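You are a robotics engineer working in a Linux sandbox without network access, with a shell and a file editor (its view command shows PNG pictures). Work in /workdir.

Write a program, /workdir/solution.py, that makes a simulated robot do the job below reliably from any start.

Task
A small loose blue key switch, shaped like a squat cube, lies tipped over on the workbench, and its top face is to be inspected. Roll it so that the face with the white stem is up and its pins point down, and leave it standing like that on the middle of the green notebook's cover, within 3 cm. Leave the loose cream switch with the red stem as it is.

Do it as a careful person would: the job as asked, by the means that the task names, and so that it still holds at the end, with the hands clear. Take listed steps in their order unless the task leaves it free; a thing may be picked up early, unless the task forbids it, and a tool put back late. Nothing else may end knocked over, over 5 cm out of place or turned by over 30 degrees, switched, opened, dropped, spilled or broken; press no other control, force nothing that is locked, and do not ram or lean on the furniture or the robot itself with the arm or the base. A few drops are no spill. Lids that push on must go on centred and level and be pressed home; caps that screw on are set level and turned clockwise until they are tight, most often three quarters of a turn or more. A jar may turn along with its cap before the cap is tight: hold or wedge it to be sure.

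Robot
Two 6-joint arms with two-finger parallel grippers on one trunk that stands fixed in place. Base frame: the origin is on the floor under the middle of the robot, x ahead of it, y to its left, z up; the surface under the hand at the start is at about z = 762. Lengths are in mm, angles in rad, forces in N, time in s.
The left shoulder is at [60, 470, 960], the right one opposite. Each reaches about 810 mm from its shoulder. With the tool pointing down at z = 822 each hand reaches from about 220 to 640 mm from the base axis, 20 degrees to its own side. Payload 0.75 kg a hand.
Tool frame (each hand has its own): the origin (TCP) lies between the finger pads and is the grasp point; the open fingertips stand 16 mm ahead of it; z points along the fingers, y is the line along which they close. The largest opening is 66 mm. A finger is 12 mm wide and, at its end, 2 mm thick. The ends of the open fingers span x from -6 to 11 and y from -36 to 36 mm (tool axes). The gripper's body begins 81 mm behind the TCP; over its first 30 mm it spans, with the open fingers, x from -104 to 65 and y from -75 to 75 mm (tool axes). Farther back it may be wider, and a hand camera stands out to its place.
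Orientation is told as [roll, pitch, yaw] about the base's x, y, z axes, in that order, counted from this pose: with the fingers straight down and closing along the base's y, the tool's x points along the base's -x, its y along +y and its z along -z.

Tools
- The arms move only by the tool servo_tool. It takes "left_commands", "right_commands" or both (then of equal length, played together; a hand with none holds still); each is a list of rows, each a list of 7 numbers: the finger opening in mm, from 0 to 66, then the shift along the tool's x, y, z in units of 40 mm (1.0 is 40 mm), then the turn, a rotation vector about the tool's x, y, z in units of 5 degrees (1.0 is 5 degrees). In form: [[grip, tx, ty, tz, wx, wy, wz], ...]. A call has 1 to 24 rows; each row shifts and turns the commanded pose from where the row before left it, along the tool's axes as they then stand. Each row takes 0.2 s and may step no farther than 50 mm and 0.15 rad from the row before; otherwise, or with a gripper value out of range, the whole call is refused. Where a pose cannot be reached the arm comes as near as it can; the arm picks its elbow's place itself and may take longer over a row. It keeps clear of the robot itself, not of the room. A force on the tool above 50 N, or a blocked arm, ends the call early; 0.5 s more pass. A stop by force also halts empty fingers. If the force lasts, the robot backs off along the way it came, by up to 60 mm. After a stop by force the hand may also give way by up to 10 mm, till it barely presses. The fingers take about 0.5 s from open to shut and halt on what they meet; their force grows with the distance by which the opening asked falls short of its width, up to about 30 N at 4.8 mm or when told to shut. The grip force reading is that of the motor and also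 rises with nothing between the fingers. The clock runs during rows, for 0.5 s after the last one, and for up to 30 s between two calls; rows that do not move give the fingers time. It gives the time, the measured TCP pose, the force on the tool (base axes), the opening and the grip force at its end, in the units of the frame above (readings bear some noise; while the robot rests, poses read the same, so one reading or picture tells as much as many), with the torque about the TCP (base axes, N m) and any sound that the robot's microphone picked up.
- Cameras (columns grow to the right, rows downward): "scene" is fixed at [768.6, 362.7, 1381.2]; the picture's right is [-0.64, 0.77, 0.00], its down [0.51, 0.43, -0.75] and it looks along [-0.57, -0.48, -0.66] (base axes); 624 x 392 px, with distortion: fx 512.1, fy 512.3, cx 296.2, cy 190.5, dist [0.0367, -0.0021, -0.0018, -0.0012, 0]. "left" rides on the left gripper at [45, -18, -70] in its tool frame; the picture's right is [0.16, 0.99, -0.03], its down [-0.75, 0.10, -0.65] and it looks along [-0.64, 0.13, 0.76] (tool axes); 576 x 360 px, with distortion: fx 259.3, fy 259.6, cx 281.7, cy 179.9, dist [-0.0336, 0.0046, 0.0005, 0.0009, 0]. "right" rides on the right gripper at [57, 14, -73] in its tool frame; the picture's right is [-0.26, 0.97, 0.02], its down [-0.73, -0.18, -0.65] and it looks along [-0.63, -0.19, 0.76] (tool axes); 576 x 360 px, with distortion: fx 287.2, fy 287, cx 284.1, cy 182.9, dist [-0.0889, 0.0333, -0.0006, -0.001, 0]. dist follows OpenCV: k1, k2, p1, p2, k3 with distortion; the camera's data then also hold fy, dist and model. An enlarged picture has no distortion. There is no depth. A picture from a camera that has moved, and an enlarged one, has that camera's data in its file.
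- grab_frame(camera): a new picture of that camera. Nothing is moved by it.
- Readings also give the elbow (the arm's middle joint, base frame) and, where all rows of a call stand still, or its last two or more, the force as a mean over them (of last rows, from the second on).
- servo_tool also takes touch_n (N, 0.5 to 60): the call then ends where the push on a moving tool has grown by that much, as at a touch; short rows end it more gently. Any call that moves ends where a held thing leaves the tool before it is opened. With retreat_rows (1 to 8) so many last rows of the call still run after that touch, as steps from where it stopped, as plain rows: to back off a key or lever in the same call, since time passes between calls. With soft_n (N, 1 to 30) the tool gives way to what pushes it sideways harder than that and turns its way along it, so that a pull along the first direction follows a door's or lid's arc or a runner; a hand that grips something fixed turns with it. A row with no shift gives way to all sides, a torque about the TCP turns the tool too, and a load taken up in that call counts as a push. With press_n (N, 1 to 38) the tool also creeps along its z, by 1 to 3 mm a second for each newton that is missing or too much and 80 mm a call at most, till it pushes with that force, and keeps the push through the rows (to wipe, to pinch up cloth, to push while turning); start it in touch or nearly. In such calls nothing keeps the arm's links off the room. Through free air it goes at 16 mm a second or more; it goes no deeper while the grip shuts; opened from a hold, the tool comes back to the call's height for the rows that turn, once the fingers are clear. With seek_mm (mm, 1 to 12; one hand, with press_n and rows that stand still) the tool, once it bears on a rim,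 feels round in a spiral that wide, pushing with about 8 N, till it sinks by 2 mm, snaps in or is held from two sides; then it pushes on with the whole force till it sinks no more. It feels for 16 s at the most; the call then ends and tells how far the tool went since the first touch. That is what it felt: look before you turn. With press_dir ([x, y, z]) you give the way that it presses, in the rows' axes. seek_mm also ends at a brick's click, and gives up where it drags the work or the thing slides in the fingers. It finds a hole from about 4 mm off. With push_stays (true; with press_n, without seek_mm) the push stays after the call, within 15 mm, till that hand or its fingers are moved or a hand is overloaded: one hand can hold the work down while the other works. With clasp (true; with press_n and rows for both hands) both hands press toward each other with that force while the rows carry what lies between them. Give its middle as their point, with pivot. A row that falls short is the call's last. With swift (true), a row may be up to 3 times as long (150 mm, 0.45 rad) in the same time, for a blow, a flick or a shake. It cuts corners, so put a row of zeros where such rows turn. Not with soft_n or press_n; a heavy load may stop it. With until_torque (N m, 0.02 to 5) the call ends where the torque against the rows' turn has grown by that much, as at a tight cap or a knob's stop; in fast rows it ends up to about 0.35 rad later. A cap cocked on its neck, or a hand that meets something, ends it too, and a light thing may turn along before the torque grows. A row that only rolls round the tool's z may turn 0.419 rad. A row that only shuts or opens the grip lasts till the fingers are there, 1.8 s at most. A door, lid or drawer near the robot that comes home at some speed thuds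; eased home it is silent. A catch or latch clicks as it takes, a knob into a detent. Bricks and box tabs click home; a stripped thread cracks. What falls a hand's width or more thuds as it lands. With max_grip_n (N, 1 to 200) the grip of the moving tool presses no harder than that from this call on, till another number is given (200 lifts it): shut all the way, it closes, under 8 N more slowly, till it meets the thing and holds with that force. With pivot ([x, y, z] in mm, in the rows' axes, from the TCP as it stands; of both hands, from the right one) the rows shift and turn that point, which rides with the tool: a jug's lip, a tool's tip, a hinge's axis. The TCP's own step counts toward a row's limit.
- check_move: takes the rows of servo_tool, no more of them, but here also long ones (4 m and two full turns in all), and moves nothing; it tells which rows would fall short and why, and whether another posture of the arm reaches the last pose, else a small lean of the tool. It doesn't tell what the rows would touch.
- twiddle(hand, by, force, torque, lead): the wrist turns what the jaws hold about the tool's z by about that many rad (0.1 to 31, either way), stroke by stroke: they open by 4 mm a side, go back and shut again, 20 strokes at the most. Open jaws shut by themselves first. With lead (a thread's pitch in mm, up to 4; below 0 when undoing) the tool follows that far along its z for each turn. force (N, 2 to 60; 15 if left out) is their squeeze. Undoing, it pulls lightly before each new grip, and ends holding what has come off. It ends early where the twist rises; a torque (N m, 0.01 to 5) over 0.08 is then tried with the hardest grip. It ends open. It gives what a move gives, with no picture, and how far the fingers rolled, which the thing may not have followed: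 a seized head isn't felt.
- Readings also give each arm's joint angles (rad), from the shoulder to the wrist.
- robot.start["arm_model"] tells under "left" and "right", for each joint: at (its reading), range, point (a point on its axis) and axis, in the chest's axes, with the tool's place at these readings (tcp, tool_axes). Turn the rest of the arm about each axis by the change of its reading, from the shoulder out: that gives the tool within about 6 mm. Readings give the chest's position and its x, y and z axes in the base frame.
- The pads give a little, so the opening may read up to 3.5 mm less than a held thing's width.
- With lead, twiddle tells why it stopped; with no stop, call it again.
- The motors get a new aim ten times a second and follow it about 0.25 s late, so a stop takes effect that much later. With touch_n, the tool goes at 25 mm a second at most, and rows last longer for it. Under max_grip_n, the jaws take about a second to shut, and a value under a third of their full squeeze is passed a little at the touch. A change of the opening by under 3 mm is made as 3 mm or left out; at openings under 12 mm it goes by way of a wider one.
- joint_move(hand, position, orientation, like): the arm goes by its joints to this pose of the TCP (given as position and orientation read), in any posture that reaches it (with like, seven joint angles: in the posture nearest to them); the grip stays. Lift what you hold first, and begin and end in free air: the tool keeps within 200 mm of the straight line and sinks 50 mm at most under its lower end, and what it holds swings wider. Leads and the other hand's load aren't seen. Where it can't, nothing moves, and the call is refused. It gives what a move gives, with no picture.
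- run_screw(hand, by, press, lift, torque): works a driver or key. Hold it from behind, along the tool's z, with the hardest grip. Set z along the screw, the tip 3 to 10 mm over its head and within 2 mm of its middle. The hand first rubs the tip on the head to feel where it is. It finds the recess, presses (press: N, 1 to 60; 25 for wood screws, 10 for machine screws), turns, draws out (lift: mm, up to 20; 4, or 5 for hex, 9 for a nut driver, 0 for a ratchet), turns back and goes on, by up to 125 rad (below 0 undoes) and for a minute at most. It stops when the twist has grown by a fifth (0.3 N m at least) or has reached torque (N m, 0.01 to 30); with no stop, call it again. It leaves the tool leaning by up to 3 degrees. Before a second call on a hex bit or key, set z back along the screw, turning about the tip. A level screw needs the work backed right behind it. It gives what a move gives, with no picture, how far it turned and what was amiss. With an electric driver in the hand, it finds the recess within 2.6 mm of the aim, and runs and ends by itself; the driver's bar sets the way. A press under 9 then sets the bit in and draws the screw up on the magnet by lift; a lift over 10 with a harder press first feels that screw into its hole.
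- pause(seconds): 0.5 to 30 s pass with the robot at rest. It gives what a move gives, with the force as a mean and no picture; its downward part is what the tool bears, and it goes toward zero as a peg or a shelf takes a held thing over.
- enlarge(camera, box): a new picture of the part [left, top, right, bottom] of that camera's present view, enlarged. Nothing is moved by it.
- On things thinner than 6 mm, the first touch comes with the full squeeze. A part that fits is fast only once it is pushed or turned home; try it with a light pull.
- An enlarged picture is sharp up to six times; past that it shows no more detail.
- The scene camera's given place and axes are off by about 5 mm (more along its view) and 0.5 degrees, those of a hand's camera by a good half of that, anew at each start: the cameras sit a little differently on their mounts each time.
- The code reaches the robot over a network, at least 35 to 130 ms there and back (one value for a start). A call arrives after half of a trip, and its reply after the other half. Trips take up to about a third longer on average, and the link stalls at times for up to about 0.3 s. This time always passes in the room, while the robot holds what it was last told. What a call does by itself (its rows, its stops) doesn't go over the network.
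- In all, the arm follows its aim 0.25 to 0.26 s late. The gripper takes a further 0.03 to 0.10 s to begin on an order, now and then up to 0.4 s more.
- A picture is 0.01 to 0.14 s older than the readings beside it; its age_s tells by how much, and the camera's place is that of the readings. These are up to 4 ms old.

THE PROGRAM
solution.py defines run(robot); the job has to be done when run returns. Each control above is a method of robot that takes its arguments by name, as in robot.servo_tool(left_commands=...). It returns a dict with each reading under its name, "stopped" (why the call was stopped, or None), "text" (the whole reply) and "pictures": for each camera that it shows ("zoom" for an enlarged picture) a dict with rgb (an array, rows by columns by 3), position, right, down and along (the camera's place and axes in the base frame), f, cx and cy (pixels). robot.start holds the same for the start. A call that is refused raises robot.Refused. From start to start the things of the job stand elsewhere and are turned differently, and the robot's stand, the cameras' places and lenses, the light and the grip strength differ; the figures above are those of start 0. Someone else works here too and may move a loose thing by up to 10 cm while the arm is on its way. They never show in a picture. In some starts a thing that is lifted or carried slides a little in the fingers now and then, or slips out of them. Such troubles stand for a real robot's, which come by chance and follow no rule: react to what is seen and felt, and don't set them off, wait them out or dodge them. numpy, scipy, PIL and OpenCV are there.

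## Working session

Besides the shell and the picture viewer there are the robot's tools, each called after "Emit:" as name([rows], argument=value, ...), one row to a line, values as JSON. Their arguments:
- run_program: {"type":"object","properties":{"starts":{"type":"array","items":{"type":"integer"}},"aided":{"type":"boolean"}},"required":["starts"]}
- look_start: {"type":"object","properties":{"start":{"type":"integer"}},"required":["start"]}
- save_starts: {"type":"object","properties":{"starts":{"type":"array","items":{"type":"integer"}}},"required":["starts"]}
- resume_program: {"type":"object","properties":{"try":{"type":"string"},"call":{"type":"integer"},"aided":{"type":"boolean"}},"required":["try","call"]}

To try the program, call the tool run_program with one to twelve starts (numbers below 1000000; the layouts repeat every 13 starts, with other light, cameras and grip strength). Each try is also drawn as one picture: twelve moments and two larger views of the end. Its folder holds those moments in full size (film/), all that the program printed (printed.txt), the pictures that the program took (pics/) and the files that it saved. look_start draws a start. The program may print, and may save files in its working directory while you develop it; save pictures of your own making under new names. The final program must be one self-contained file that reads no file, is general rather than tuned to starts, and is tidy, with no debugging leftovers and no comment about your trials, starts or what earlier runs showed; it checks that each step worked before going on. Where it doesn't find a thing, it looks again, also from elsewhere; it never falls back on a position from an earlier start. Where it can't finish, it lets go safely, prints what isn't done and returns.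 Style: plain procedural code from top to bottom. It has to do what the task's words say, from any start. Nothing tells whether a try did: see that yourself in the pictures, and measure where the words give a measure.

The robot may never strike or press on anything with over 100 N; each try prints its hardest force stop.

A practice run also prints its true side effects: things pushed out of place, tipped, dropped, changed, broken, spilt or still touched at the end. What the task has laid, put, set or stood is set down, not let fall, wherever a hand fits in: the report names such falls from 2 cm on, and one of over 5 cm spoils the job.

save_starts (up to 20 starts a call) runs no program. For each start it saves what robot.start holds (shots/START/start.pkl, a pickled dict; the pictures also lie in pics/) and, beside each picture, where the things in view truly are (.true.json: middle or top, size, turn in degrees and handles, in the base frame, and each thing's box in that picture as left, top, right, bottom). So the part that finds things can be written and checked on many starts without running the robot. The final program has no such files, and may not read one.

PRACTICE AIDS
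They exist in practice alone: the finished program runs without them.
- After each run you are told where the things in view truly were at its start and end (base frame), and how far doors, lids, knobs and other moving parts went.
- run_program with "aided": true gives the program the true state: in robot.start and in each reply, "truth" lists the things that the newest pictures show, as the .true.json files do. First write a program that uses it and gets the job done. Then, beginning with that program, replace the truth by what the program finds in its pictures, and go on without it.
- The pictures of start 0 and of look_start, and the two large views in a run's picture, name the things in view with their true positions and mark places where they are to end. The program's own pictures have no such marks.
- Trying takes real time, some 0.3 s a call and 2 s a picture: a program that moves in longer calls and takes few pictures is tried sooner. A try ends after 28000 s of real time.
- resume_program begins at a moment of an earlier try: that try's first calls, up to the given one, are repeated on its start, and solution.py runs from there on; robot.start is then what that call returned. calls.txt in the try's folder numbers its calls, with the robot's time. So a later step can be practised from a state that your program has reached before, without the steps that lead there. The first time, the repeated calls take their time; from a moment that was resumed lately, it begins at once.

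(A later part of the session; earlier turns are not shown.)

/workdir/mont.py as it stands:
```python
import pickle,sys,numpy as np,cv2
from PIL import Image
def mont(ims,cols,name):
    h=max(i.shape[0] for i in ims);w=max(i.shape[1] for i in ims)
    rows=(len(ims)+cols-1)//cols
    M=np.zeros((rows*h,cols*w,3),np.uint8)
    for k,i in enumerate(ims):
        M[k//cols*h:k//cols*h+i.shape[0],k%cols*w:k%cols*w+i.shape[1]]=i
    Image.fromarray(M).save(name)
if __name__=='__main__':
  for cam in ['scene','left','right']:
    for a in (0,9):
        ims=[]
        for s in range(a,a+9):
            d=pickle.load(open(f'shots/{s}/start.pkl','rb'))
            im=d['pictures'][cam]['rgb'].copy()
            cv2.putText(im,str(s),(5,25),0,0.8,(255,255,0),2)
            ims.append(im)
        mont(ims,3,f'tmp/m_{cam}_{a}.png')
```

```bash
cd /workdir && cat src/g_job.py src/z_debug.py
```

```text
# ---------------------------------------------------------------- searching

CRUISE_HEIGHT = 200  # of the fingertips over the bench, clear of what stands on it


def overhead(world, arm, place):
    """An upright pose high over a place, drawn in to easy reach."""
    shoulder = arm["points"][1] * [1, 1, 0]
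    out = place * [1, 1, 0] - shoulder
    tip = shoulder + unit(out) * np.clip(np.linalg.norm(out), 210, 470) + (world["bench"] + CRUISE_HEIGHT) * UP
    return tip, rot(UP * np.arctan2(out[1], out[0])) @ FINGERS_DOWN


def park(robot, world, arm):
    """Takes a hand up and aside, out of the other arm's way and the scene camera's sight. True if it is there."""
    eye, shoulder, options = robot.start["pictures"]["scene"]["position"], arm["points"][1], []
    watched = [world["last_seen"]] + ([world["cover"]["p"]] if world["cover"] else [])
    for bearing in np.radians([0, 35, 70]) * np.sign(shoulder[1]):
        tip, R = overhead(world, arm, shoulder + rot(UP * bearing)[:, 0])
        sights = tip + np.vstack([HAND_BODY, [0, 0, 0], [0, 0, -230]]) @ R.T - eye
        hidden = eye + sights * (world["bench"] - eye[2]) / np.minimum(sights[:, 2:], -1)
        options.append((min(220, *(apart(a, b) for a in hidden for b in watched)), tip, R))
    _, tip, R = max(options, key=lambda option: option[0])
    for _ in range(3):
        at = tip_pose(arm)[0]
        if np.linalg.norm(at - tip) < 30:
            return True
        if at[2] < tip[2] - 30:
            move(robot, arm, *overhead(world, arm, at))
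        move(robot, arm, tip, R, pace=35)
    return False


def viewpoints(robot, world):
    """Brings one camera after another to bear on the bench and yields its name, the scene camera first."""
    parked = [park(robot, world, world[name]) for name in HANDS]
    yield "scene"
    for name in sorted(HANDS, key=lambda name: apart(world[name]["points"][1], world["last_seen"])):
        arm = world[name]
        shoulder, inward = arm["points"][1], -np.sign(arm["points"][1, 1])
        places = [world["last_seen"] - 110 * unit((world["last_seen"] - shoulder) * [1, 1, 0])]
        places += [shoulder + reach * rot(UP * inward * np.radians(bearing))[:, 0]
                   for bearing, reach in ((60, 400), (35, 430), (45, 250), (10, 250))]
        for place in places:
            if all(parked) and move(robot, arm, *overhead(world, arm, place)):
                yield name
        parked.append(park(robot, world, arm))


def likely_places(robot, world, camera, pic):
    """Yields places worth a closer look: where the switch was last, then blue spots, then those in enlargements."""
    z, near = world["bench"] + 10, world["last_seen"]
    if world["handled"]:
        yield near
    yield from (place for _, place in blue_spots(pic, z)[:4])
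    if camera == "scene":
        tiles = [np.array([x, y, z]) for x in (300, 470, 640) for y in range(-540, 541, 180)]
        for tile in [near] + sorted(tiles, key=lambda tile: apart(tile, near)):
            closer = close_picture(robot, world, camera, tile, 220)
            yield from (place for _, place in (blue_spots(closer, z)[:2] if closer else []))


def find_switch(robot, world, camera, pic):
    """The loose blue switch, wherever this camera shows it; or None."""
    for place in likely_places(robot, world, camera, pic):
        switch = look(robot, world, camera, place, span=100)
        if switch:
            return switch
    return None


def survey(robot, world):
    """Looks for the cover and the switch with the hands clear, and returns the switch if it finds both."""
    switch = cover = None
    for camera in viewpoints(robot, world):
        pic = wide_picture(robot, world, camera)
        seen = None if cover else fit_cover(pic, world["bench"] + COVER_HEIGHT)
        if seen and seen["share"] > 0.45 and seen["doubt"] < 12:
            cover = world["cover"] = dict(seen, pic=pic)
            world["free"] = free_places(pic, world["bench"], cover) - cover["p"]
        switch = switch or find_switch(robot, world, camera, pic)
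        if switch and cover:
            if switch["camera"] == "scene":
                sight = switch["p"] - switch["eye"]
                high, low = (switch["eye"] + sight * (z + foot_depth(switch["R"]) - switch["eye"][2]) / sight[2]
                             for z in (cover["p"][2], world["bench"]))
                switch["p"] = high if cover_margin(cover, high) > 0 else low
            world["last_seen"] = switch["p"]
            note('survey', switch['camera'], switch['p'], 'tilt', angle(switch['R'][:, 2], UP), 'score', switch['score'], 'cover', cover['p'], cover['share'], cover['doubt'])
            return switch
    return None


# ---------------------------------------------------------------- the job

OPENING = 30
GRIP_FORCE = 12
CARRY_HEIGHT = 36  # of the fingertips over the bench
LAST_GAP = 0.9  # left under the switch as the fingers open: pressed down, it would spring over
NEAR_ENOUGH = 18
ROUNDS = 6


def is_done(world, switch):
    return angle(switch["R"][:, 2], UP) < 12 and apart(switch["p"], world["cover"]["p"]) < NEAR_ENOUGH


def align_scene(world, far, near):
    """Corrects the bench's height and the scene camera's place by a near view of the switch seen from afar."""
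    cover = world["cover"]
    miss = near["p"] - far["eye"]
    miss -= unit(far["p"] - far["eye"]) * (unit(far["p"] - far["eye"]) @ miss)
    unmoved = far["camera"] == "scene" and np.linalg.norm(miss) < 35
    on_cover = cover_margin(cover, (far if unmoved else near)["p"]) > 0
    world["bench"] = np.clip(near["p"][2] - foot_depth(near["R"]) - COVER_HEIGHT * on_cover, BENCH_Z - 22, BENCH_Z + 22)
    pic, pixel = cover["pic"], project(cover["pic"], cover["p"])
    if unmoved:
        world["scene_shift"] = world["scene_shift"] + miss
        pic = dict(pic, position=pic["position"] + miss)
    cover["p"] = on_level(pic, pixel, world["bench"] + COVER_HEIGHT)
    note('align', miss, 'bench', world['bench'], 'cover', cover['p'])


def approach(robot, world, far):
    """Brings a hand over the switch. Returns the arm, the switch from close by and tool axes for the grip, or None."""
    arm, R = plan(world, far, [world[name] for name in HANDS])
    if not arm or not all(park(robot, world, world[name]) for name in HANDS if name != arm["name"]):
        return None
    arm["grip"], switch = OPENING, far
    move(robot, arm, *overhead(world, arm, far["p"]), pace=35)
    for standoff, span in ((75, 130), (35, CLOSE_SPAN)):
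        if not move(robot, arm, switch["p"] - standoff * R[:, 2], R):
            return None
        switch = look_at_rest(robot, world, arm, switch["p"], span=span)
        if not switch:
            return None
        note('near', switch['p'], 'tilt', angle(switch['R'][:, 2], UP), 'yaw', np.degrees(np.arctan2(switch['R'][1, 0], switch['R'][0, 0])), 'score', switch['score'], 'skew', np.degrees(rotvec(arm['skew'])))
        arm, R = plan(world, switch, [arm])
        if not arm:
            return None
    align_scene(world, far, switch)
    world["last_seen"], world["handled"] = switch["p"], True
    return arm, switch, R


def look_in_hand(robot, world, arm, hold):
    """The switch's pose against the fingertips, in the tool's axes; None if it is not between them."""
    if not 8 < arm["width"] < 21:
        note('empty', arm['width'])
        return None
    tip, R = tip_pose(arm)
    switch = look(robot, world, arm["name"], tip + R @ hold["p"], R @ hold["R"])
    if not switch:
        note('held unseen', arm['width'])
        return hold
    note('held', (switch['p'] - tip) @ R, 'up', 57.3 * (switch['R'][2] - LANDING)[:2], 'w', arm['width'], 'score', switch['score'], 'view', angle(switch["eye"] - switch["p"], switch["R"][:, 2]))
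    seen = {"p": (switch["p"] - tip) @ R, "R": R.T @ switch["R"]}
    if seen_edge_on(switch) and angle(seen["R"][:, 2], hold["R"][:, 2]) < 9:
        seen["R"] = hold["R"]
    return seen if np.linalg.norm(seen["p"]) < 18 else None


def take(robot, world, arm, switch, R):
    """Homes in on the switch by sight and grips it. Returns its pose in the hand, or None."""
    grip_axes, standoffs = switch["R"].T @ R, [30, 14, 6, 0]
    for attempt in range(10):
        R, standoff = switch["R"] @ grip_axes, standoffs[0]
        if not move(robot, arm, grasp_point(switch, R) - standoff * R[:, 2], R, pace=8):
            return None
        if standoff == 0:
            settle(robot, arm)
        seen = look_at_rest(robot, world, arm, switch["p"], switch["R"])
        if not seen or apart(seen["p"], switch["p"]) > 8 + standoff / 2:
            return None
        if angle(seen["R"][:, 2], switch["R"][:, 2]) > 12:
            return None
        switch, (tip, R) = seen, tip_pose(arm)
        miss = np.abs((grasp_point(switch, R) - tip) @ R)
        note('take', standoff, 'miss', (grasp_point(switch, R) - tip) @ R, 'skew', np.degrees(rotvec(arm['skew']))[:2], 'p', switch['p'])
        if standoff == 0 and (miss < np.array([1.2, 1.8, 0.7]) + 0.2 * attempt).all():
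            set_grip(robot, arm, 0, max_grip_n=GRIP_FORCE)
            return look_in_hand(robot, world, arm, {"p": (switch["p"] - tip) @ R, "R": R.T @ switch["R"]})
        if standoff > 20 or standoff > 0 and miss[1] < 4:
            standoffs.pop(0)
    return None


def follow_cover(robot, world):
    """Looks whether the notebook still lies where it did, and notes its new place if it does not."""
    cover = world["cover"]
    seen = fit_cover(wide_picture(robot, world, "scene"), cover["p"][2])
    note('cover', seen and (seen['p'] - cover['p'], round(float(seen['share']), 2), float(seen['doubt'])))
    if seen and seen["share"] > 0.15 and apart(seen["p"], cover["p"]) > seen["doubt"] + 10:
        cover.update(seen)


def carry(robot, world, arm, switch, hold):
    """Lifts the switch a little, rolls it and brings it over its next spot. Returns spot and hold, or None if lost."""
    tip, R = tip_pose(arm)
    height = max(world["bench"] + CARRY_HEIGHT, tip[2] + 15)
    move(robot, arm, tip + R[:, 2] * (height - tip[2]) / R[2, 2], R, pace=10)
    for _ in range(5):
        hold = look_in_hand(robot, world, arm, hold)
        if not hold:
            return None
        follow_cover(robot, world)
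        options = ((spot, placing(arm, spot, hold["R"], spare))
                   for (_, spot), spare in product(destinations(world, arm, switch), (0.9, 0.4)))
        spot, R = next((option for option in options if option[1] is not None), (None, None))
        if spot is None:
            break
        above, (tip, now) = np.append((spot - R @ hold["p"])[:2], height), tip_pose(arm)
        if apart(above, tip) < 10 and np.linalg.norm(rotvec(R @ now.T)) < 0.1:
            return spot, hold
        note('carry', spot, 'pitch/lean', np.degrees(np.arcsin(R[2, :2])))
        move(robot, arm, above, R, pace=20)
    tip = tip_pose(arm)[0]
    return np.append(tip[:2], world["bench"] + COVER_HEIGHT * (cover_margin(world["cover"], tip) > -15)), hold


def landing_pose(arm, spot, hold):
    """The fingertips' pose at which the held switch just touches a spot."""
    R = tip_pose(arm)[1]
    R = swing(R @ upward(hold["R"]), UP) @ R
    tip = spot + foot_depth(R @ hold["R"]) * UP - R @ hold["p"]
    return tip + UP * max(0, spot[2] + np.abs(R[2, :2]) @ [FINGER_HALF_WIDTH, 9] - tip[2]), R


def sight_cover(robot, world, arm):
    """The cover's middle as the hand's camera shows it, or None. The level cover shows how the hand truly leans."""
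    seen = trace_cover(wide_picture(robot, world, arm["name"]), world["cover"])
    if not seen:
        return None
    fix = swing(seen["R"][:, 2], UP)
    arm["skew"] = fix @ arm["skew"]
    world["cover"].update(p=arm["p"] + fix @ (seen["p"] - arm["p"]), R=fix @ seen["R"])
    return world["cover"]["p"] + world["cover_rise"] * UP


def lower(robot, arm, tip, R, heights):
    """Steps down through these heights over tip. Returns where the hand was borne up, or None if it stayed free."""
    trail = []
    for height in heights:
        if not move(robot, arm, tip + height * UP, R, learn=0):
            play(robot, arm, [(arm["aim"][0] - 2 * UP, arm["aim"][1])])
        trail.append((tip_pose(arm)[0][2], arm["support"]))
        zs, forces = np.transpose(trail)
        note('lower', height, tip_pose(arm)[0] - tip, arm['support'])
        if len(trail) > 2 and zs[-3] - zs[-1] < 1.2 and forces[-1] - forces[:-1][-4:].min() > 1.5:
            return tip_pose(arm)[0]
    return None


def set_down(robot, world, arm, spot, hold):
    """Sets the switch on a spot and lets go without pressing on it. Returns the switch as it then rests, or None."""
    on_middle, sighted = apart(spot, world["cover"]["p"]) < NEAR_ENOUGH, None
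    for height in (12, 6):
        middle = sight_cover(robot, world, arm) if on_middle else None
        if middle is not None:
            sighted, toward = middle, unit((arm["points"][1] - middle) * [1, 1, 0])
            spots = [middle + short * toward for short in range(0, 50, 4)]
            spot = next((at for at in spots if posture(arm, *landing_pose(arm, at, hold), 0.3) is not None), spot)
        tip, R = landing_pose(arm, spot, hold)
        move(robot, arm, tip + (12 if sighted is None else height) * UP, R, pace=8)
        hold = look_in_hand(robot, world, arm, hold)
        if not hold:
            return None
    tip, R = landing_pose(arm, spot, hold)
    touch = lower(robot, arm, tip, R, np.arange(10.5, -25, -1.5) if sighted is None else LAST_GAP + np.array([3, 1.5, 0]))
    if touch is not None:
        tip, R = touch, tip_pose(arm)[1]
        move(robot, arm, tip + 4 * UP, R)
        lower(robot, arm, tip, R, LAST_GAP + np.array([1.2, 0]))
    if tip_pose(arm)[0][2] > tip[2] + LAST_GAP + 0.8:
        lower(robot, arm, tip, R, [LAST_GAP - 0.7])
    settle(robot, arm)
    note('release', tip_pose(arm)[0] - tip, 'up', 57.3 * ((tip_pose(arm)[1] @ hold['R'])[2] - LANDING)[:2], 'skew', np.degrees(rotvec(arm['skew']))[:2])
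    set_grip(robot, arm, OPENING)
    tip, R = tip_pose(arm)
    move(robot, arm, tip - 18 * R[:, 2], R, pace=6)
    switch = look_at_rest(robot, world, arm, tip + R @ hold["p"], R @ hold["R"])
    if switch and sighted is not None:
        world["cover_rise"] += 0.7 * np.clip(switch["p"][2] - foot_depth(switch["R"]) - sighted[2], -5, 5)
    note('RESULT', 'middle' if on_middle else 'stopover', switch and (round(angle(switch['R'][:, 2], UP)), switch['p'] - foot_depth(switch['R']) * UP - spot), 'skew', np.degrees(rotvec(arm['skew']))[:2])
    return switch


def withdraw(robot, arm):
    """Opens the fingers and draws them back along themselves."""
    if arm["grip"] < OPENING:
        set_grip(robot, arm, OPENING)
    tip, R = tip_pose(arm)
    if not move(robot, arm, tip - 40 * R[:, 2], R, pace=10):
        play(robot, arm, [(arm["p"] - back * R[:, 2], arm["R"]) for back in range(10, 80, 10)])


def handle(robot, world, far):
    """Takes the switch and sets it down once. True if the hand's camera then shows the job done."""
    near = approach(robot, world, far)
    if not near:
        return False
    arm, switch, R = near
    if not is_done(world, switch):
        hold = take(robot, world, arm, switch, R)
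        arrival = hold and carry(robot, world, arm, switch, hold)
        switch = arrival and set_down(robot, world, arm, *arrival)
        world["last_seen"] = switch["p"] if switch else np.append(tip_pose(arm)[0][:2], world["bench"] + 12)
    withdraw(robot, arm)
    return bool(switch) and is_done(world, switch)


def run(robot):
    scene = robot.start["pictures"]["scene"]
    world = {"bench": BENCH_Z, "cover": fit_cover(scene, BENCH_Z + COVER_HEIGHT), "cover_rise": 0.5,
             "scene_shift": np.zeros(3), "last_seen": on_level(scene, np.array([scene["cx"], scene["cy"]]), BENCH_Z),
             "handled": False, "stopover_cost": 40}
    for name in HANDS:
        world[name] = new_arm(robot.start, name)
        calibrate_mount(world[name], robot.start["pictures"][name])
    confirmations = misses = 0
    for rounds_left in range(ROUNDS, -1, -1):
        switch = survey(robot, world)
        if confirmations > 1 or confirmations and switch and is_done(world, switch):
            print("The blue switch stands, stem up, on the middle of the notebook's cover.")
            return
        misses = 0 if switch else misses + 1
        if misses > 1:
            print("Not done: the blue switch or the green notebook cannot be found.")
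            return
        if switch and rounds_left:
            confirmations = confirmations + 1 if handle(robot, world, switch) else 0
            world["stopover_cost"] += 60
    print("Not done: the blue switch does not stand on the middle of the notebook's cover.")

import pickle, time as _time, traceback as _tb
np.set_printoptions(precision=1,suppress=True,linewidth=200)
PICS=[]; LOG=[]; FITS=[]; _run=run; _fit=fit_switch; NOTES=[]
def note(*a): NOTES.append(f'[{len(LOG)}] '+' '.join(f'{x:.2f}' if isinstance(x,(float,np.floating)) else str(x) for x in a))
def fit_switch(pic,place,R=None,*a,**k):
    f=_fit(pic,place,R,*a,**k); FITS.append((len(LOG),pic,place,R,f and dict(f))); return f
class _Spy:
    def __init__(s,r): s.r=r; s.start=r.start; s.Refused=r.Refused
    def __getattr__(s,n):
        def call(**k):
            out=getattr(s.r,n)(**k); LOG.append((n,k,out))
            if out.get('stopped'): note('STOPPED',out['stopped'])
            return out
        return call
def run(robot):
    t=_time.time()
    try: _run(_Spy(robot))
    finally:
        pickle.dump((LOG,FITS,robot.start),open('log.pkl','wb')); pickle.dump(PICS,open("wide.pkl","wb")); open("notes.txt","w").write('\n'.join(NOTES)+f'\nreal {_time.time()-t:.0f}\n')
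```

```bash
cd /workdir && ls runs | tail -12; ls runs/012_start4; cat show.py; for s in 4 7; do echo == $s; cat runs/012_start$s/notes.txt | cut -c1-170; done
```

```text
010_start2
010_start3
011_start2
011_start3
011_start5
011_start6
012_start0
012_start1
012_start2
012_start3
012_start4
012_start7
calls.txt
film
film.png
log.pkl
notes.txt
pics
printed.txt
solution.py
wide.pkl
import pickle,sys,glob,numpy as np,lib as V,cv2
from mont import mont
def overlay(pic,place,f,size,txt):
    p=place if f is None else f['p']
    c=V.project(pic,p); k=size/(36*pic['f']/((p-pic['position'])@pic['along']))
    M=np.array([[k,0,size/2-k*c[0]],[0,k,size/2-k*c[1]]])
    im=cv2.warpAffine(pic['rgb'],M,(size,size),flags=cv2.INTER_CUBIC)
    if f is not None:
        pts,_,_,tr=V.edge_matches(pic,V.colour_maps(pic),p,f['R'],0.4)[:4]
        for u,t in zip(V.project(pic,pts),tr):
            u=M[:,:2]@u+M[:,2]; cv2.circle(im,(int(round(u[0])),int(round(u[1]))),0,(0,255,0) if t>.5 else (255,0,0),-1)
        R=f['R']; txt+=f" {f['score']:.2f} t{V.angle(R[:,2],V.UP):.0f} y{np.degrees(np.arctan2(R[1,0],R[0,0])):.0f}"
    cv2.rectangle(im,(0,0),(size,14),(0,0,0),-1); cv2.putText(im,txt,(2,11),0,0.38,(255,255,0),1)
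    return im
if __name__=='__main__':
    ims=[]
    for d in sys.argv[1:]:
        d,*rng=d.split(':'); lo,hi=map(int,rng) if rng else (0,9999)
        LOG,FITS,st=pickle.load(open(d+'/log.pkl','rb'))
        ims+=[overlay(pic,place,f,200,str(n)) for n,pic,place,R,f in FITS if lo<=n<=hi]
    mont(ims,8,'tmp/a.png')
== 4
[4] survey scene [585.1 117.8 767. ] tilt 25.14 score 0.60 cover [ 503. -122.  775.] 0.96 2.00
[4] plan left cost 76.61 pitch/lean [-24.   -0.7] to [-123.  122.  -13.]
[8] near [599.  119.5 771.1] tilt 27.00 yaw -112.47 score 0.86 skew [-2.7 -2.9  0. ]
[8] plan left cost 87.80 pitch/lean [-30.   0.] to [-123.  122.  -13.]
[10] near [598.4 119.2 771.3] tilt 27.00 yaw -112.35 score 0.81 skew [-2.7 -2.3  0. ]
[10] plan left cost 87.78 pitch/lean [-30.   0.] to [-123.  122.  -13.]
[10] align [12.2  4.7  0.2] bench 766.28 cover [ 516.9 -119.2  779.3]
[12] take 30 miss [-0.3 -1.3 29.7] skew [-3.3 -2.5] p [598.5 119.1 771.3]
[14] take 14 miss [-2.5  1.4 14. ] skew [-2.8 -3. ] p [598.4 119.6 771.8]
[16] take 6 miss [-1.1 -0.6  6.3] skew [-2.3 -3. ] p [598.1 119.7 771.3]
[19] take 0 miss [ 0.7 -0.5 -0.2] skew [-1.4 -2.3] p [598.1 119.3 770.8]
[21] held [ 2.5  0.3 -1.3] up [-1.7 20.3] w 14.40 score 0.75 view 32.08
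[23] held [3.  0.4 0.6] up [-3.1 19.4] w 14.40 score 0.72 view 31.79
[24] cover (array([-0.2, -0.1,  0. ]), 0.96, 1.0)
[24] carry [393.9   2.8 766.3] pitch/lean [-9.  -3.3]
[26] held [2.9 0.4 0.6] up [0.6 2.9] w 14.40 score 0.75 view 29.33
[27] cover (array([-0.9,  0.2,  0. ]), 0.96, 2.0)
[29] held [3.1 0.3 0.4] up [ 0.4 -0.8] w 14.40 score 0.78 view 30.29
[31] held [3.2 0.3 0.1] up [1.2 0.4] w 14.40 score 0.77 view 30.43
[32] lower 10.50 [-0.3  0.2 10.7] 1.40
[33] lower 9.00 [-0.1 -0.6  8.9] 1.80
[34] lower 7.50 [1.8 0.1 8.4] 2.00
[35] lower 6.00 [-0.3 -1.3  6.3] 3.60
[36] lower 4.50 [ 0.1 -0.2  4.4] 4.60
[37] lower 3.00 [ 0.3 -0.5  4.3] 5.80
[38] lower 1.50 [ 0.5 -0.5  4.4] 6.30
[40] lower 2.10 [ 1.3 -1.4  4.2] -5.30
[41] lower 0.90 [ 0.4 -0.7  1.7] 5.50
[42] release [ 0.2 -0.4  1.2] up [0.  0.3] skew [-1.4 -2.3]
[45] RESULT stopover (27, array([ 0.2, -1.4,  3.9])) skew [-3.7 -1.5]
[88] survey left [393.5  -2.8 778.8] tilt 26.60 score 0.88 cover [ 516.7 -119.3  779.3] 0.96 1.00
[88] plan right cost 24.68 pitch/lean [12.  1.] to [0. 0. 0.]
[93] near [386.7  -1.9 774.6] tilt 27.00 yaw -111.30 score 0.93 skew [-0.4 -0.9  0. ]
[93] plan right cost 12.40 pitch/lean [12. -0.] to [0. 0. 0.]
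[95] near [385.9  -1.6 775. ] tilt 27.00 yaw -111.28 score 0.92 skew [-0.3 -0.7  0. ]
[95] plan right cost 12.06 pitch/lean [12. -0.] to [0. 0. 0.]
[95] align [-7.7  1.4 -3.5] bench 769.92 cover [ 518.2 -121.   782.9]
[97] take 30 miss [ 0.2 -1.7 28. ] skew [-0.2 -0.5] p [385.7  -1.8 774.6]
[99] take 14 miss [-2.4  1.  14.2] skew [-0.2 -0.4] p [385.5  -1.4 774.6]
[101] take 6 miss [-0.9  0.9  8.1] skew [ 0.2 -0.6] p [385.4  -1.4 774.6]
[104] take 0 miss [-0.8  2.3  1.9] skew [ 0.3 -0.4] p [385.3  -1.8 774.7]
[107] take 0 miss [-0.9 -1.7  0. ] skew [-0.1 -0.3] p [385.2  -1.1 774.3]
[109] held [-0.6 -0.4 -1.3] up [-2.6 21.7] w 14.40 score 0.75 view 46.46
[111] held [ 0.3 -0.1 -3.2] up [-1.3 20.5] w 14.40 score 0.72 view 45.30
[112] cover (array([-0.8,  0.3,  0. ]), 0.96, 1.0)
[112] carry [ 518.2 -121.   782.9] pitch/lean [-9.   2.3]
[114] held [-0.8 -0.5 -1. ] up [-0.6  0.8] w 14.40 score 0.84 view 45.85
[115] cover (array([ 1.8, -1. ,  0. ]), 0.7, 0.0)
[116] trace [-6.1  2.1 -1.3] [-0.4  1. ] sd [0.6 1.8 0.3 0.9 0.4 0.7] 91.30
[118] held [-0.9 -0.5 -1. ] up [-0.   0.2] w 14.40 score 0.87 view 45.88
[119] trace [ 0.  -0.   0.1] [-0.1 -0.1] sd [0.6 1.4 0.3 0.6 0.4 0.7] 88.46
[121] held [-0.8 -0.6 -0.9] up [-0.7  0.8] w 14.40 score 0.88 view 46.15
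[122] lower 3.90 [0.7 0.  4.8] -4.40
[123] lower 2.40 [0.8 0.2 4.8] 3.30
[124] lower 0.90 [1.3 0.6 3.9] 4.10
[126] lower 2.10 [0.2 0.2 5.2] 3.80
[127] lower 0.90 [1.2 1.4 3. ] 3.20
[128] lower 0.20 [ 1.4 -0.5  1.6] 1.90
[129] release [ 1.3 -0.6  1.6] up [-0.  -0.5] skew [-0.6  0.6]
[132] RESULT middle (3, array([ 1.2,  0.3, -0.3])) skew [-0.1  1.1]
[137] survey scene [ 517.8 -118.6  788. ] tilt 3.74 score 0.73 cover [ 517.3 -120.7  782.9] 0.94 1.00
real 154
== 7
[4] survey scene [572.8 109.2 767. ] tilt 26.57 score 0.64 cover [ 424.7 -157.3  775. ] 0.93 1.00
[4] plan left cost 164.03 pitch/lean [-11.9  -6.1] to [-44.7 197.3 -13. ]
[8] near [584.2 112.5 761.7] tilt 27.00 yaw 96.59 score 0.92 skew [ 1.9 -0.4  0. ]
[8] plan left cost 190.13 pitch/lean [-11.7 -12. ] to [-44.7 197.3 -13. ]
[10] near [585.4 112.5 762.7] tilt 27.00 yaw 97.10 score 0.89 skew [ 1.9  0.1 -0. ]
[10] plan left cost 189.48 pitch/lean [-11.7 -12. ] to [-44.7 197.3 -13. ]
[10] align [10.3 -3.   0.9] bench 757.62 cover [ 436.1 -156.2  770.6]
[12] take 30 miss [ 0.1 -4.2 27.2] skew [1.9 0.2] p [585.4 112.3 762.6]
[14] take 14 miss [-0.3 -2.5 11.3] skew [1.9 0.2] p [585.4 112.2 762.6]
[16] take 6 miss [-0.5 -0.3  6.1] skew [1.9 0.2] p [585.2 112.5 763. ]
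[19] take 0 miss [-0.1  2.3  1.9] skew [1.9 0.2] p [585.2 112.2 762.9]
[22] take 0 miss [1.3 1.8 1.7] skew [1.9 0.2] p [585.2 112.  763.2]
[25] take 0 miss [2.4 2.2 3.2] skew [1.9 0.2] p [584.6 112.7 762.8]
[28] take 0 miss [ 0.9 -0.9  3.4] skew [1.9 0.2] p [585.4 112.  762.8]
[31] take 0 miss [1.9 0.9 1.6] skew [1.9 0.2] p [585.4 112.3 763. ]
[33] held [ 3.8  0.7 -1.7] up [-4.4 17.8] w 14.40 score 0.75 view 64.94
[35] held [ 3.5  0.2 -2.8] up [-6.  10.5] w 14.20 score 0.68 view 57.62
[36] cover (array([-0.1,  1.2,  0. ]), 0.94, 1.0)
[36] carry [391.4  41.1 757.6] pitch/lean [-22.8  -6.7]
[38] held [ 3.5  0.8 -1.3] up [1.7 9.3] w 14.20 score 0.84 view 65.84
[39] cover (array([-0.1,  1.2,  0. ]), 0.94, 1.0)
[39] carry [391.4  41.1 757.6] pitch/lean [-28.8  -7.6]
[41] held [ 3.6  0.8 -1.4] up [0.3 2.8] w 14.20 score 0.85 view 65.67
[42] cover (array([-0.1,  1.2,  0. ]), 0.94, 1.0)
[44] held [ 3.5  0.8 -1.2] up [0.6 2.3] w 14.20 score 0.85 view 65.28
[46] held [ 3.6  0.8 -1.3] up [0.6 1.9] w 14.20 score 0.86 view 65.43
[47] lower 10.50 [-0.1 -0.  10.4] -8.00
[48] lower 9.00 [-1.4  0.5  8.1] 4.80
[49] lower 7.50 [-1.5  0.8  5.6] 4.60
[50] lower 6.00 [ 1.  -0.2  6.1] 5.40
[51] lower 4.50 [1.  0.4 3.2] 4.50
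[52] lower 3.00 [-0.1 -0.2  2.9] 1.90
[53] lower 1.50 [-0.2 -0.4  2.4] 6.70
[55] lower 2.10 [-0.4 -0.3  0.9] 4.40
[56] lower 0.90 [-0.3 -0.6  1. ] 5.00
[57] release [-0.4 -0.7  1. ] up [0.5 1.9] skew [1.9 0.2]
[60] RESULT stopover (3, array([-0.1,  0.7,  2.5])) skew [ 2.8 -0.6]
[65] survey scene [389.8  45.3 762.7] tilt 3.60 score 0.64 cover [ 436.  -156.   770.6] 0.94 0.00
[65] plan right cost 32.69 pitch/lean [-11.9  -7.5] to [0. 0. 0.]
[69] near [386.8  41.4 755.7] tilt 2.88 yaw 21.10 score 0.84 skew [4.9 2.5 0. ]
[69] plan right cost 36.46 pitch/lean [-11.9  -7. ] to [0. 0. 0.]
[71] near [386.4  40.7 756.5] tilt 2.88 yaw 20.90 score 0.88 skew [ 4.7  3.3 -0. ]
[71] plan right cost 33.54 pitch/lean [-11.9  -7. ] to [0. 0. 0.]
[71] align [-3.5 -4.9 -5.8] bench 751.36 cover [ 432.7 -160.6  764.4]
[73] take 30 miss [ 1.4  0.7 31. ] skew [4.6 3.3] p [386.7  40.5 756.9]
[75] take 14 miss [ 1.9  0.7 14. ] skew [4.5 2.6] p [387.3  40.4 757. ]
[77] take 6 miss [ 0.8 -0.6  7.1] skew [4.5 2.9] p [387.   40.4 756.8]
[80] take 0 miss [-1.1  1.1  0.2] skew [4.5 3. ] p [386.9  40.4 756.5]
[82] held [-1.1 -0.1 -1. ] up [-2.3 -2.2] w 14.20 score 0.81 view 38.17
[84] held [-1.2 -0.1 -1. ] up [-1.6 -1.7] w 14.20 score 0.78 view 37.37
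[85] cover (array([-0.7,  0.6,  0. ]), 0.95, 0.0)
[85] carry [ 432.7 -160.6  764.4] pitch/lean [-13.4  -8.4]
[87] held [-1.4 -0.3 -0.4] up [ 1.3 -0.4] w 14.20 score 0.80 view 37.53
[88] cover (array([-1.3, -2.7, -0. ]), 0.57, 1.0)
[89] trace [0.3 2.9 3.4] [-0.3 -2. ] sd [1.8 4.  1.  1.  1.5 0.8] 48.02
[91] held [-1.4 -0.3 -0.4] up [0.  0.3] w 14.20 score 0.82 view 37.44
[92] trace [0.1 3.6 2.7] [-0.2 -1.6] sd [1.7 3.6 0.9 1.  1.4 0.8] 51.65
[94] held [-1.4 -0.3 -0.4] up [-0.5 -0.4] w 14.20 score 0.81 view 37.57
[95] lower 10.50 [-1.4 -0.2  9.7] 4.90
[96] lower 9.00 [-1.1  0.5  9. ] 5.60
[97] lower 7.50 [-0.7  0.7  7.8] 4.90
[98] lower 6.00 [-0.5  0.7  5.9] 5.50
[99] lower 4.50 [-1.   0.4  3.9] 5.00
[100] lower 3.00 [-0.   0.4  3. ] 5.50
[101] lower 1.50 [0.8 0.1 2.1] 6.80
[102] lower 0.00 [1.9 0.8 1.9] 9.60
[104] lower 2.10 [-2.9 -1.1  0.3] 2.70
[105] lower 0.90 [-2.  -1.   0.2] 6.00
[106] release [-2.4 -0.4  0.3] up [0.3 0.1] skew [4.5 3. ]
[109] RESULT middle (26, array([-6.1,  2.1,  1.6])) skew [4.6 2.2]
[114] survey scene [ 425.2 -162.7  771.4] tilt 25.67 score 0.76 cover [ 430.  -159.   764.4] 0.92 1.00
[114] plan right cost 25.73 pitch/lean [-12.    0.6] to [0. 0. 0.]
[118] near [ 433.4 -160.7  775.8] tilt 26.49 yaw -25.23 score 0.91 skew [4.8 1.3 0. ]
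[118] plan right cost 20.68 pitch/lean [-12.  -0.] to [0. 0. 0.]
[120] near [ 432.9 -162.   776.1] tilt 26.49 yaw -24.98 score 0.92 skew [4.8 1.1 0.1]
[120] plan right cost 20.43 pitch/lean [-12.  -0.] to [0. 0. 0.]
[120] align [7.9 1.9 3. ] bench 756.02 cover [ 437.7 -158.4  769. ]
[122] take 30 miss [ 2.3 -0.4 30.7] skew [4.8 1. ] p [ 432.5 -161.7  776. ]
[124] take 14 miss [-0.1 -0.4 14.9] skew [4.2 1.1] p [ 432.3 -162.   776.1]
[126] take 6 miss [ 0.9 -0.5  6.4] skew [4.2 0.7] p [ 431.9 -162.4  776. ]
[129] take 0 miss [ 2.1 -0.5  1.9] skew [4.2 0.6] p [ 432.2 -162.   775.7]
[132] take 0 miss [ 1.3 -1.2  1.1] skew [4.4 0.6] p [ 432.  -162.3  775.8]
[134] held [ 0.6 -0.3 -0.7] up [22.5 -5.3] w 14.40 score 0.82 view 14.19
[136] held [ 0.6 -0.3 -0.7] up [22.3 -5.8] w 14.40 score 0.81 view 13.94
[137] cover (array([-0.7, -0.6,  0. ]), 0.68, 1.0)
[137] carry [ 437.7 -158.4  769. ] pitch/lean [11.4  5.9]
[139] held [ 0.4 -0.3 -0.5] up [ 4.  -0.5] w 14.40 score 0.61 view 11.14
[140] cover (array([-0.3, -1. ,  0. ]), 0.65, 1.0)
[141] trace [-6.5  0.2 -4.1] [-0.8  0. ] sd [1.  3.4 0.5 2.2 1.  0.9] 61.80
[143] held [ 0.4 -0.2 -0.5] up [0.4 1.8] w 14.40 score 0.60 view 12.46
[144] trace [-7.1 -0.3 -4.7] [-1.  -0.2] sd [0.9 2.4 0.4 1.4 0.7 0.5] 66.79
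[146] held [ 0.6 -0.1 -0.8] up [-1.8  0.6] w 14.40 score 0.62 view 13.89
[147] lower 3.90 [ 0.3 -0.3  5.1] -5.50
[148] lower 2.40 [-1.   0.4  1.1] 4.00
[149] lower 0.90 [-1.1  0.5  1. ] 5.10
[150] release [-1.4  0.4  1.6] up [-0.3 -0.3] skew [3.3 0.5]
[153] RESULT middle (3, array([-0.2,  1. ,  0.2])) skew [4.2 0.1]
[158] survey scene [ 438.  -154.3  774.2] tilt 3.28 score 0.72 cover [ 438. -158.  769.] 0.91 0.00
real 203
```

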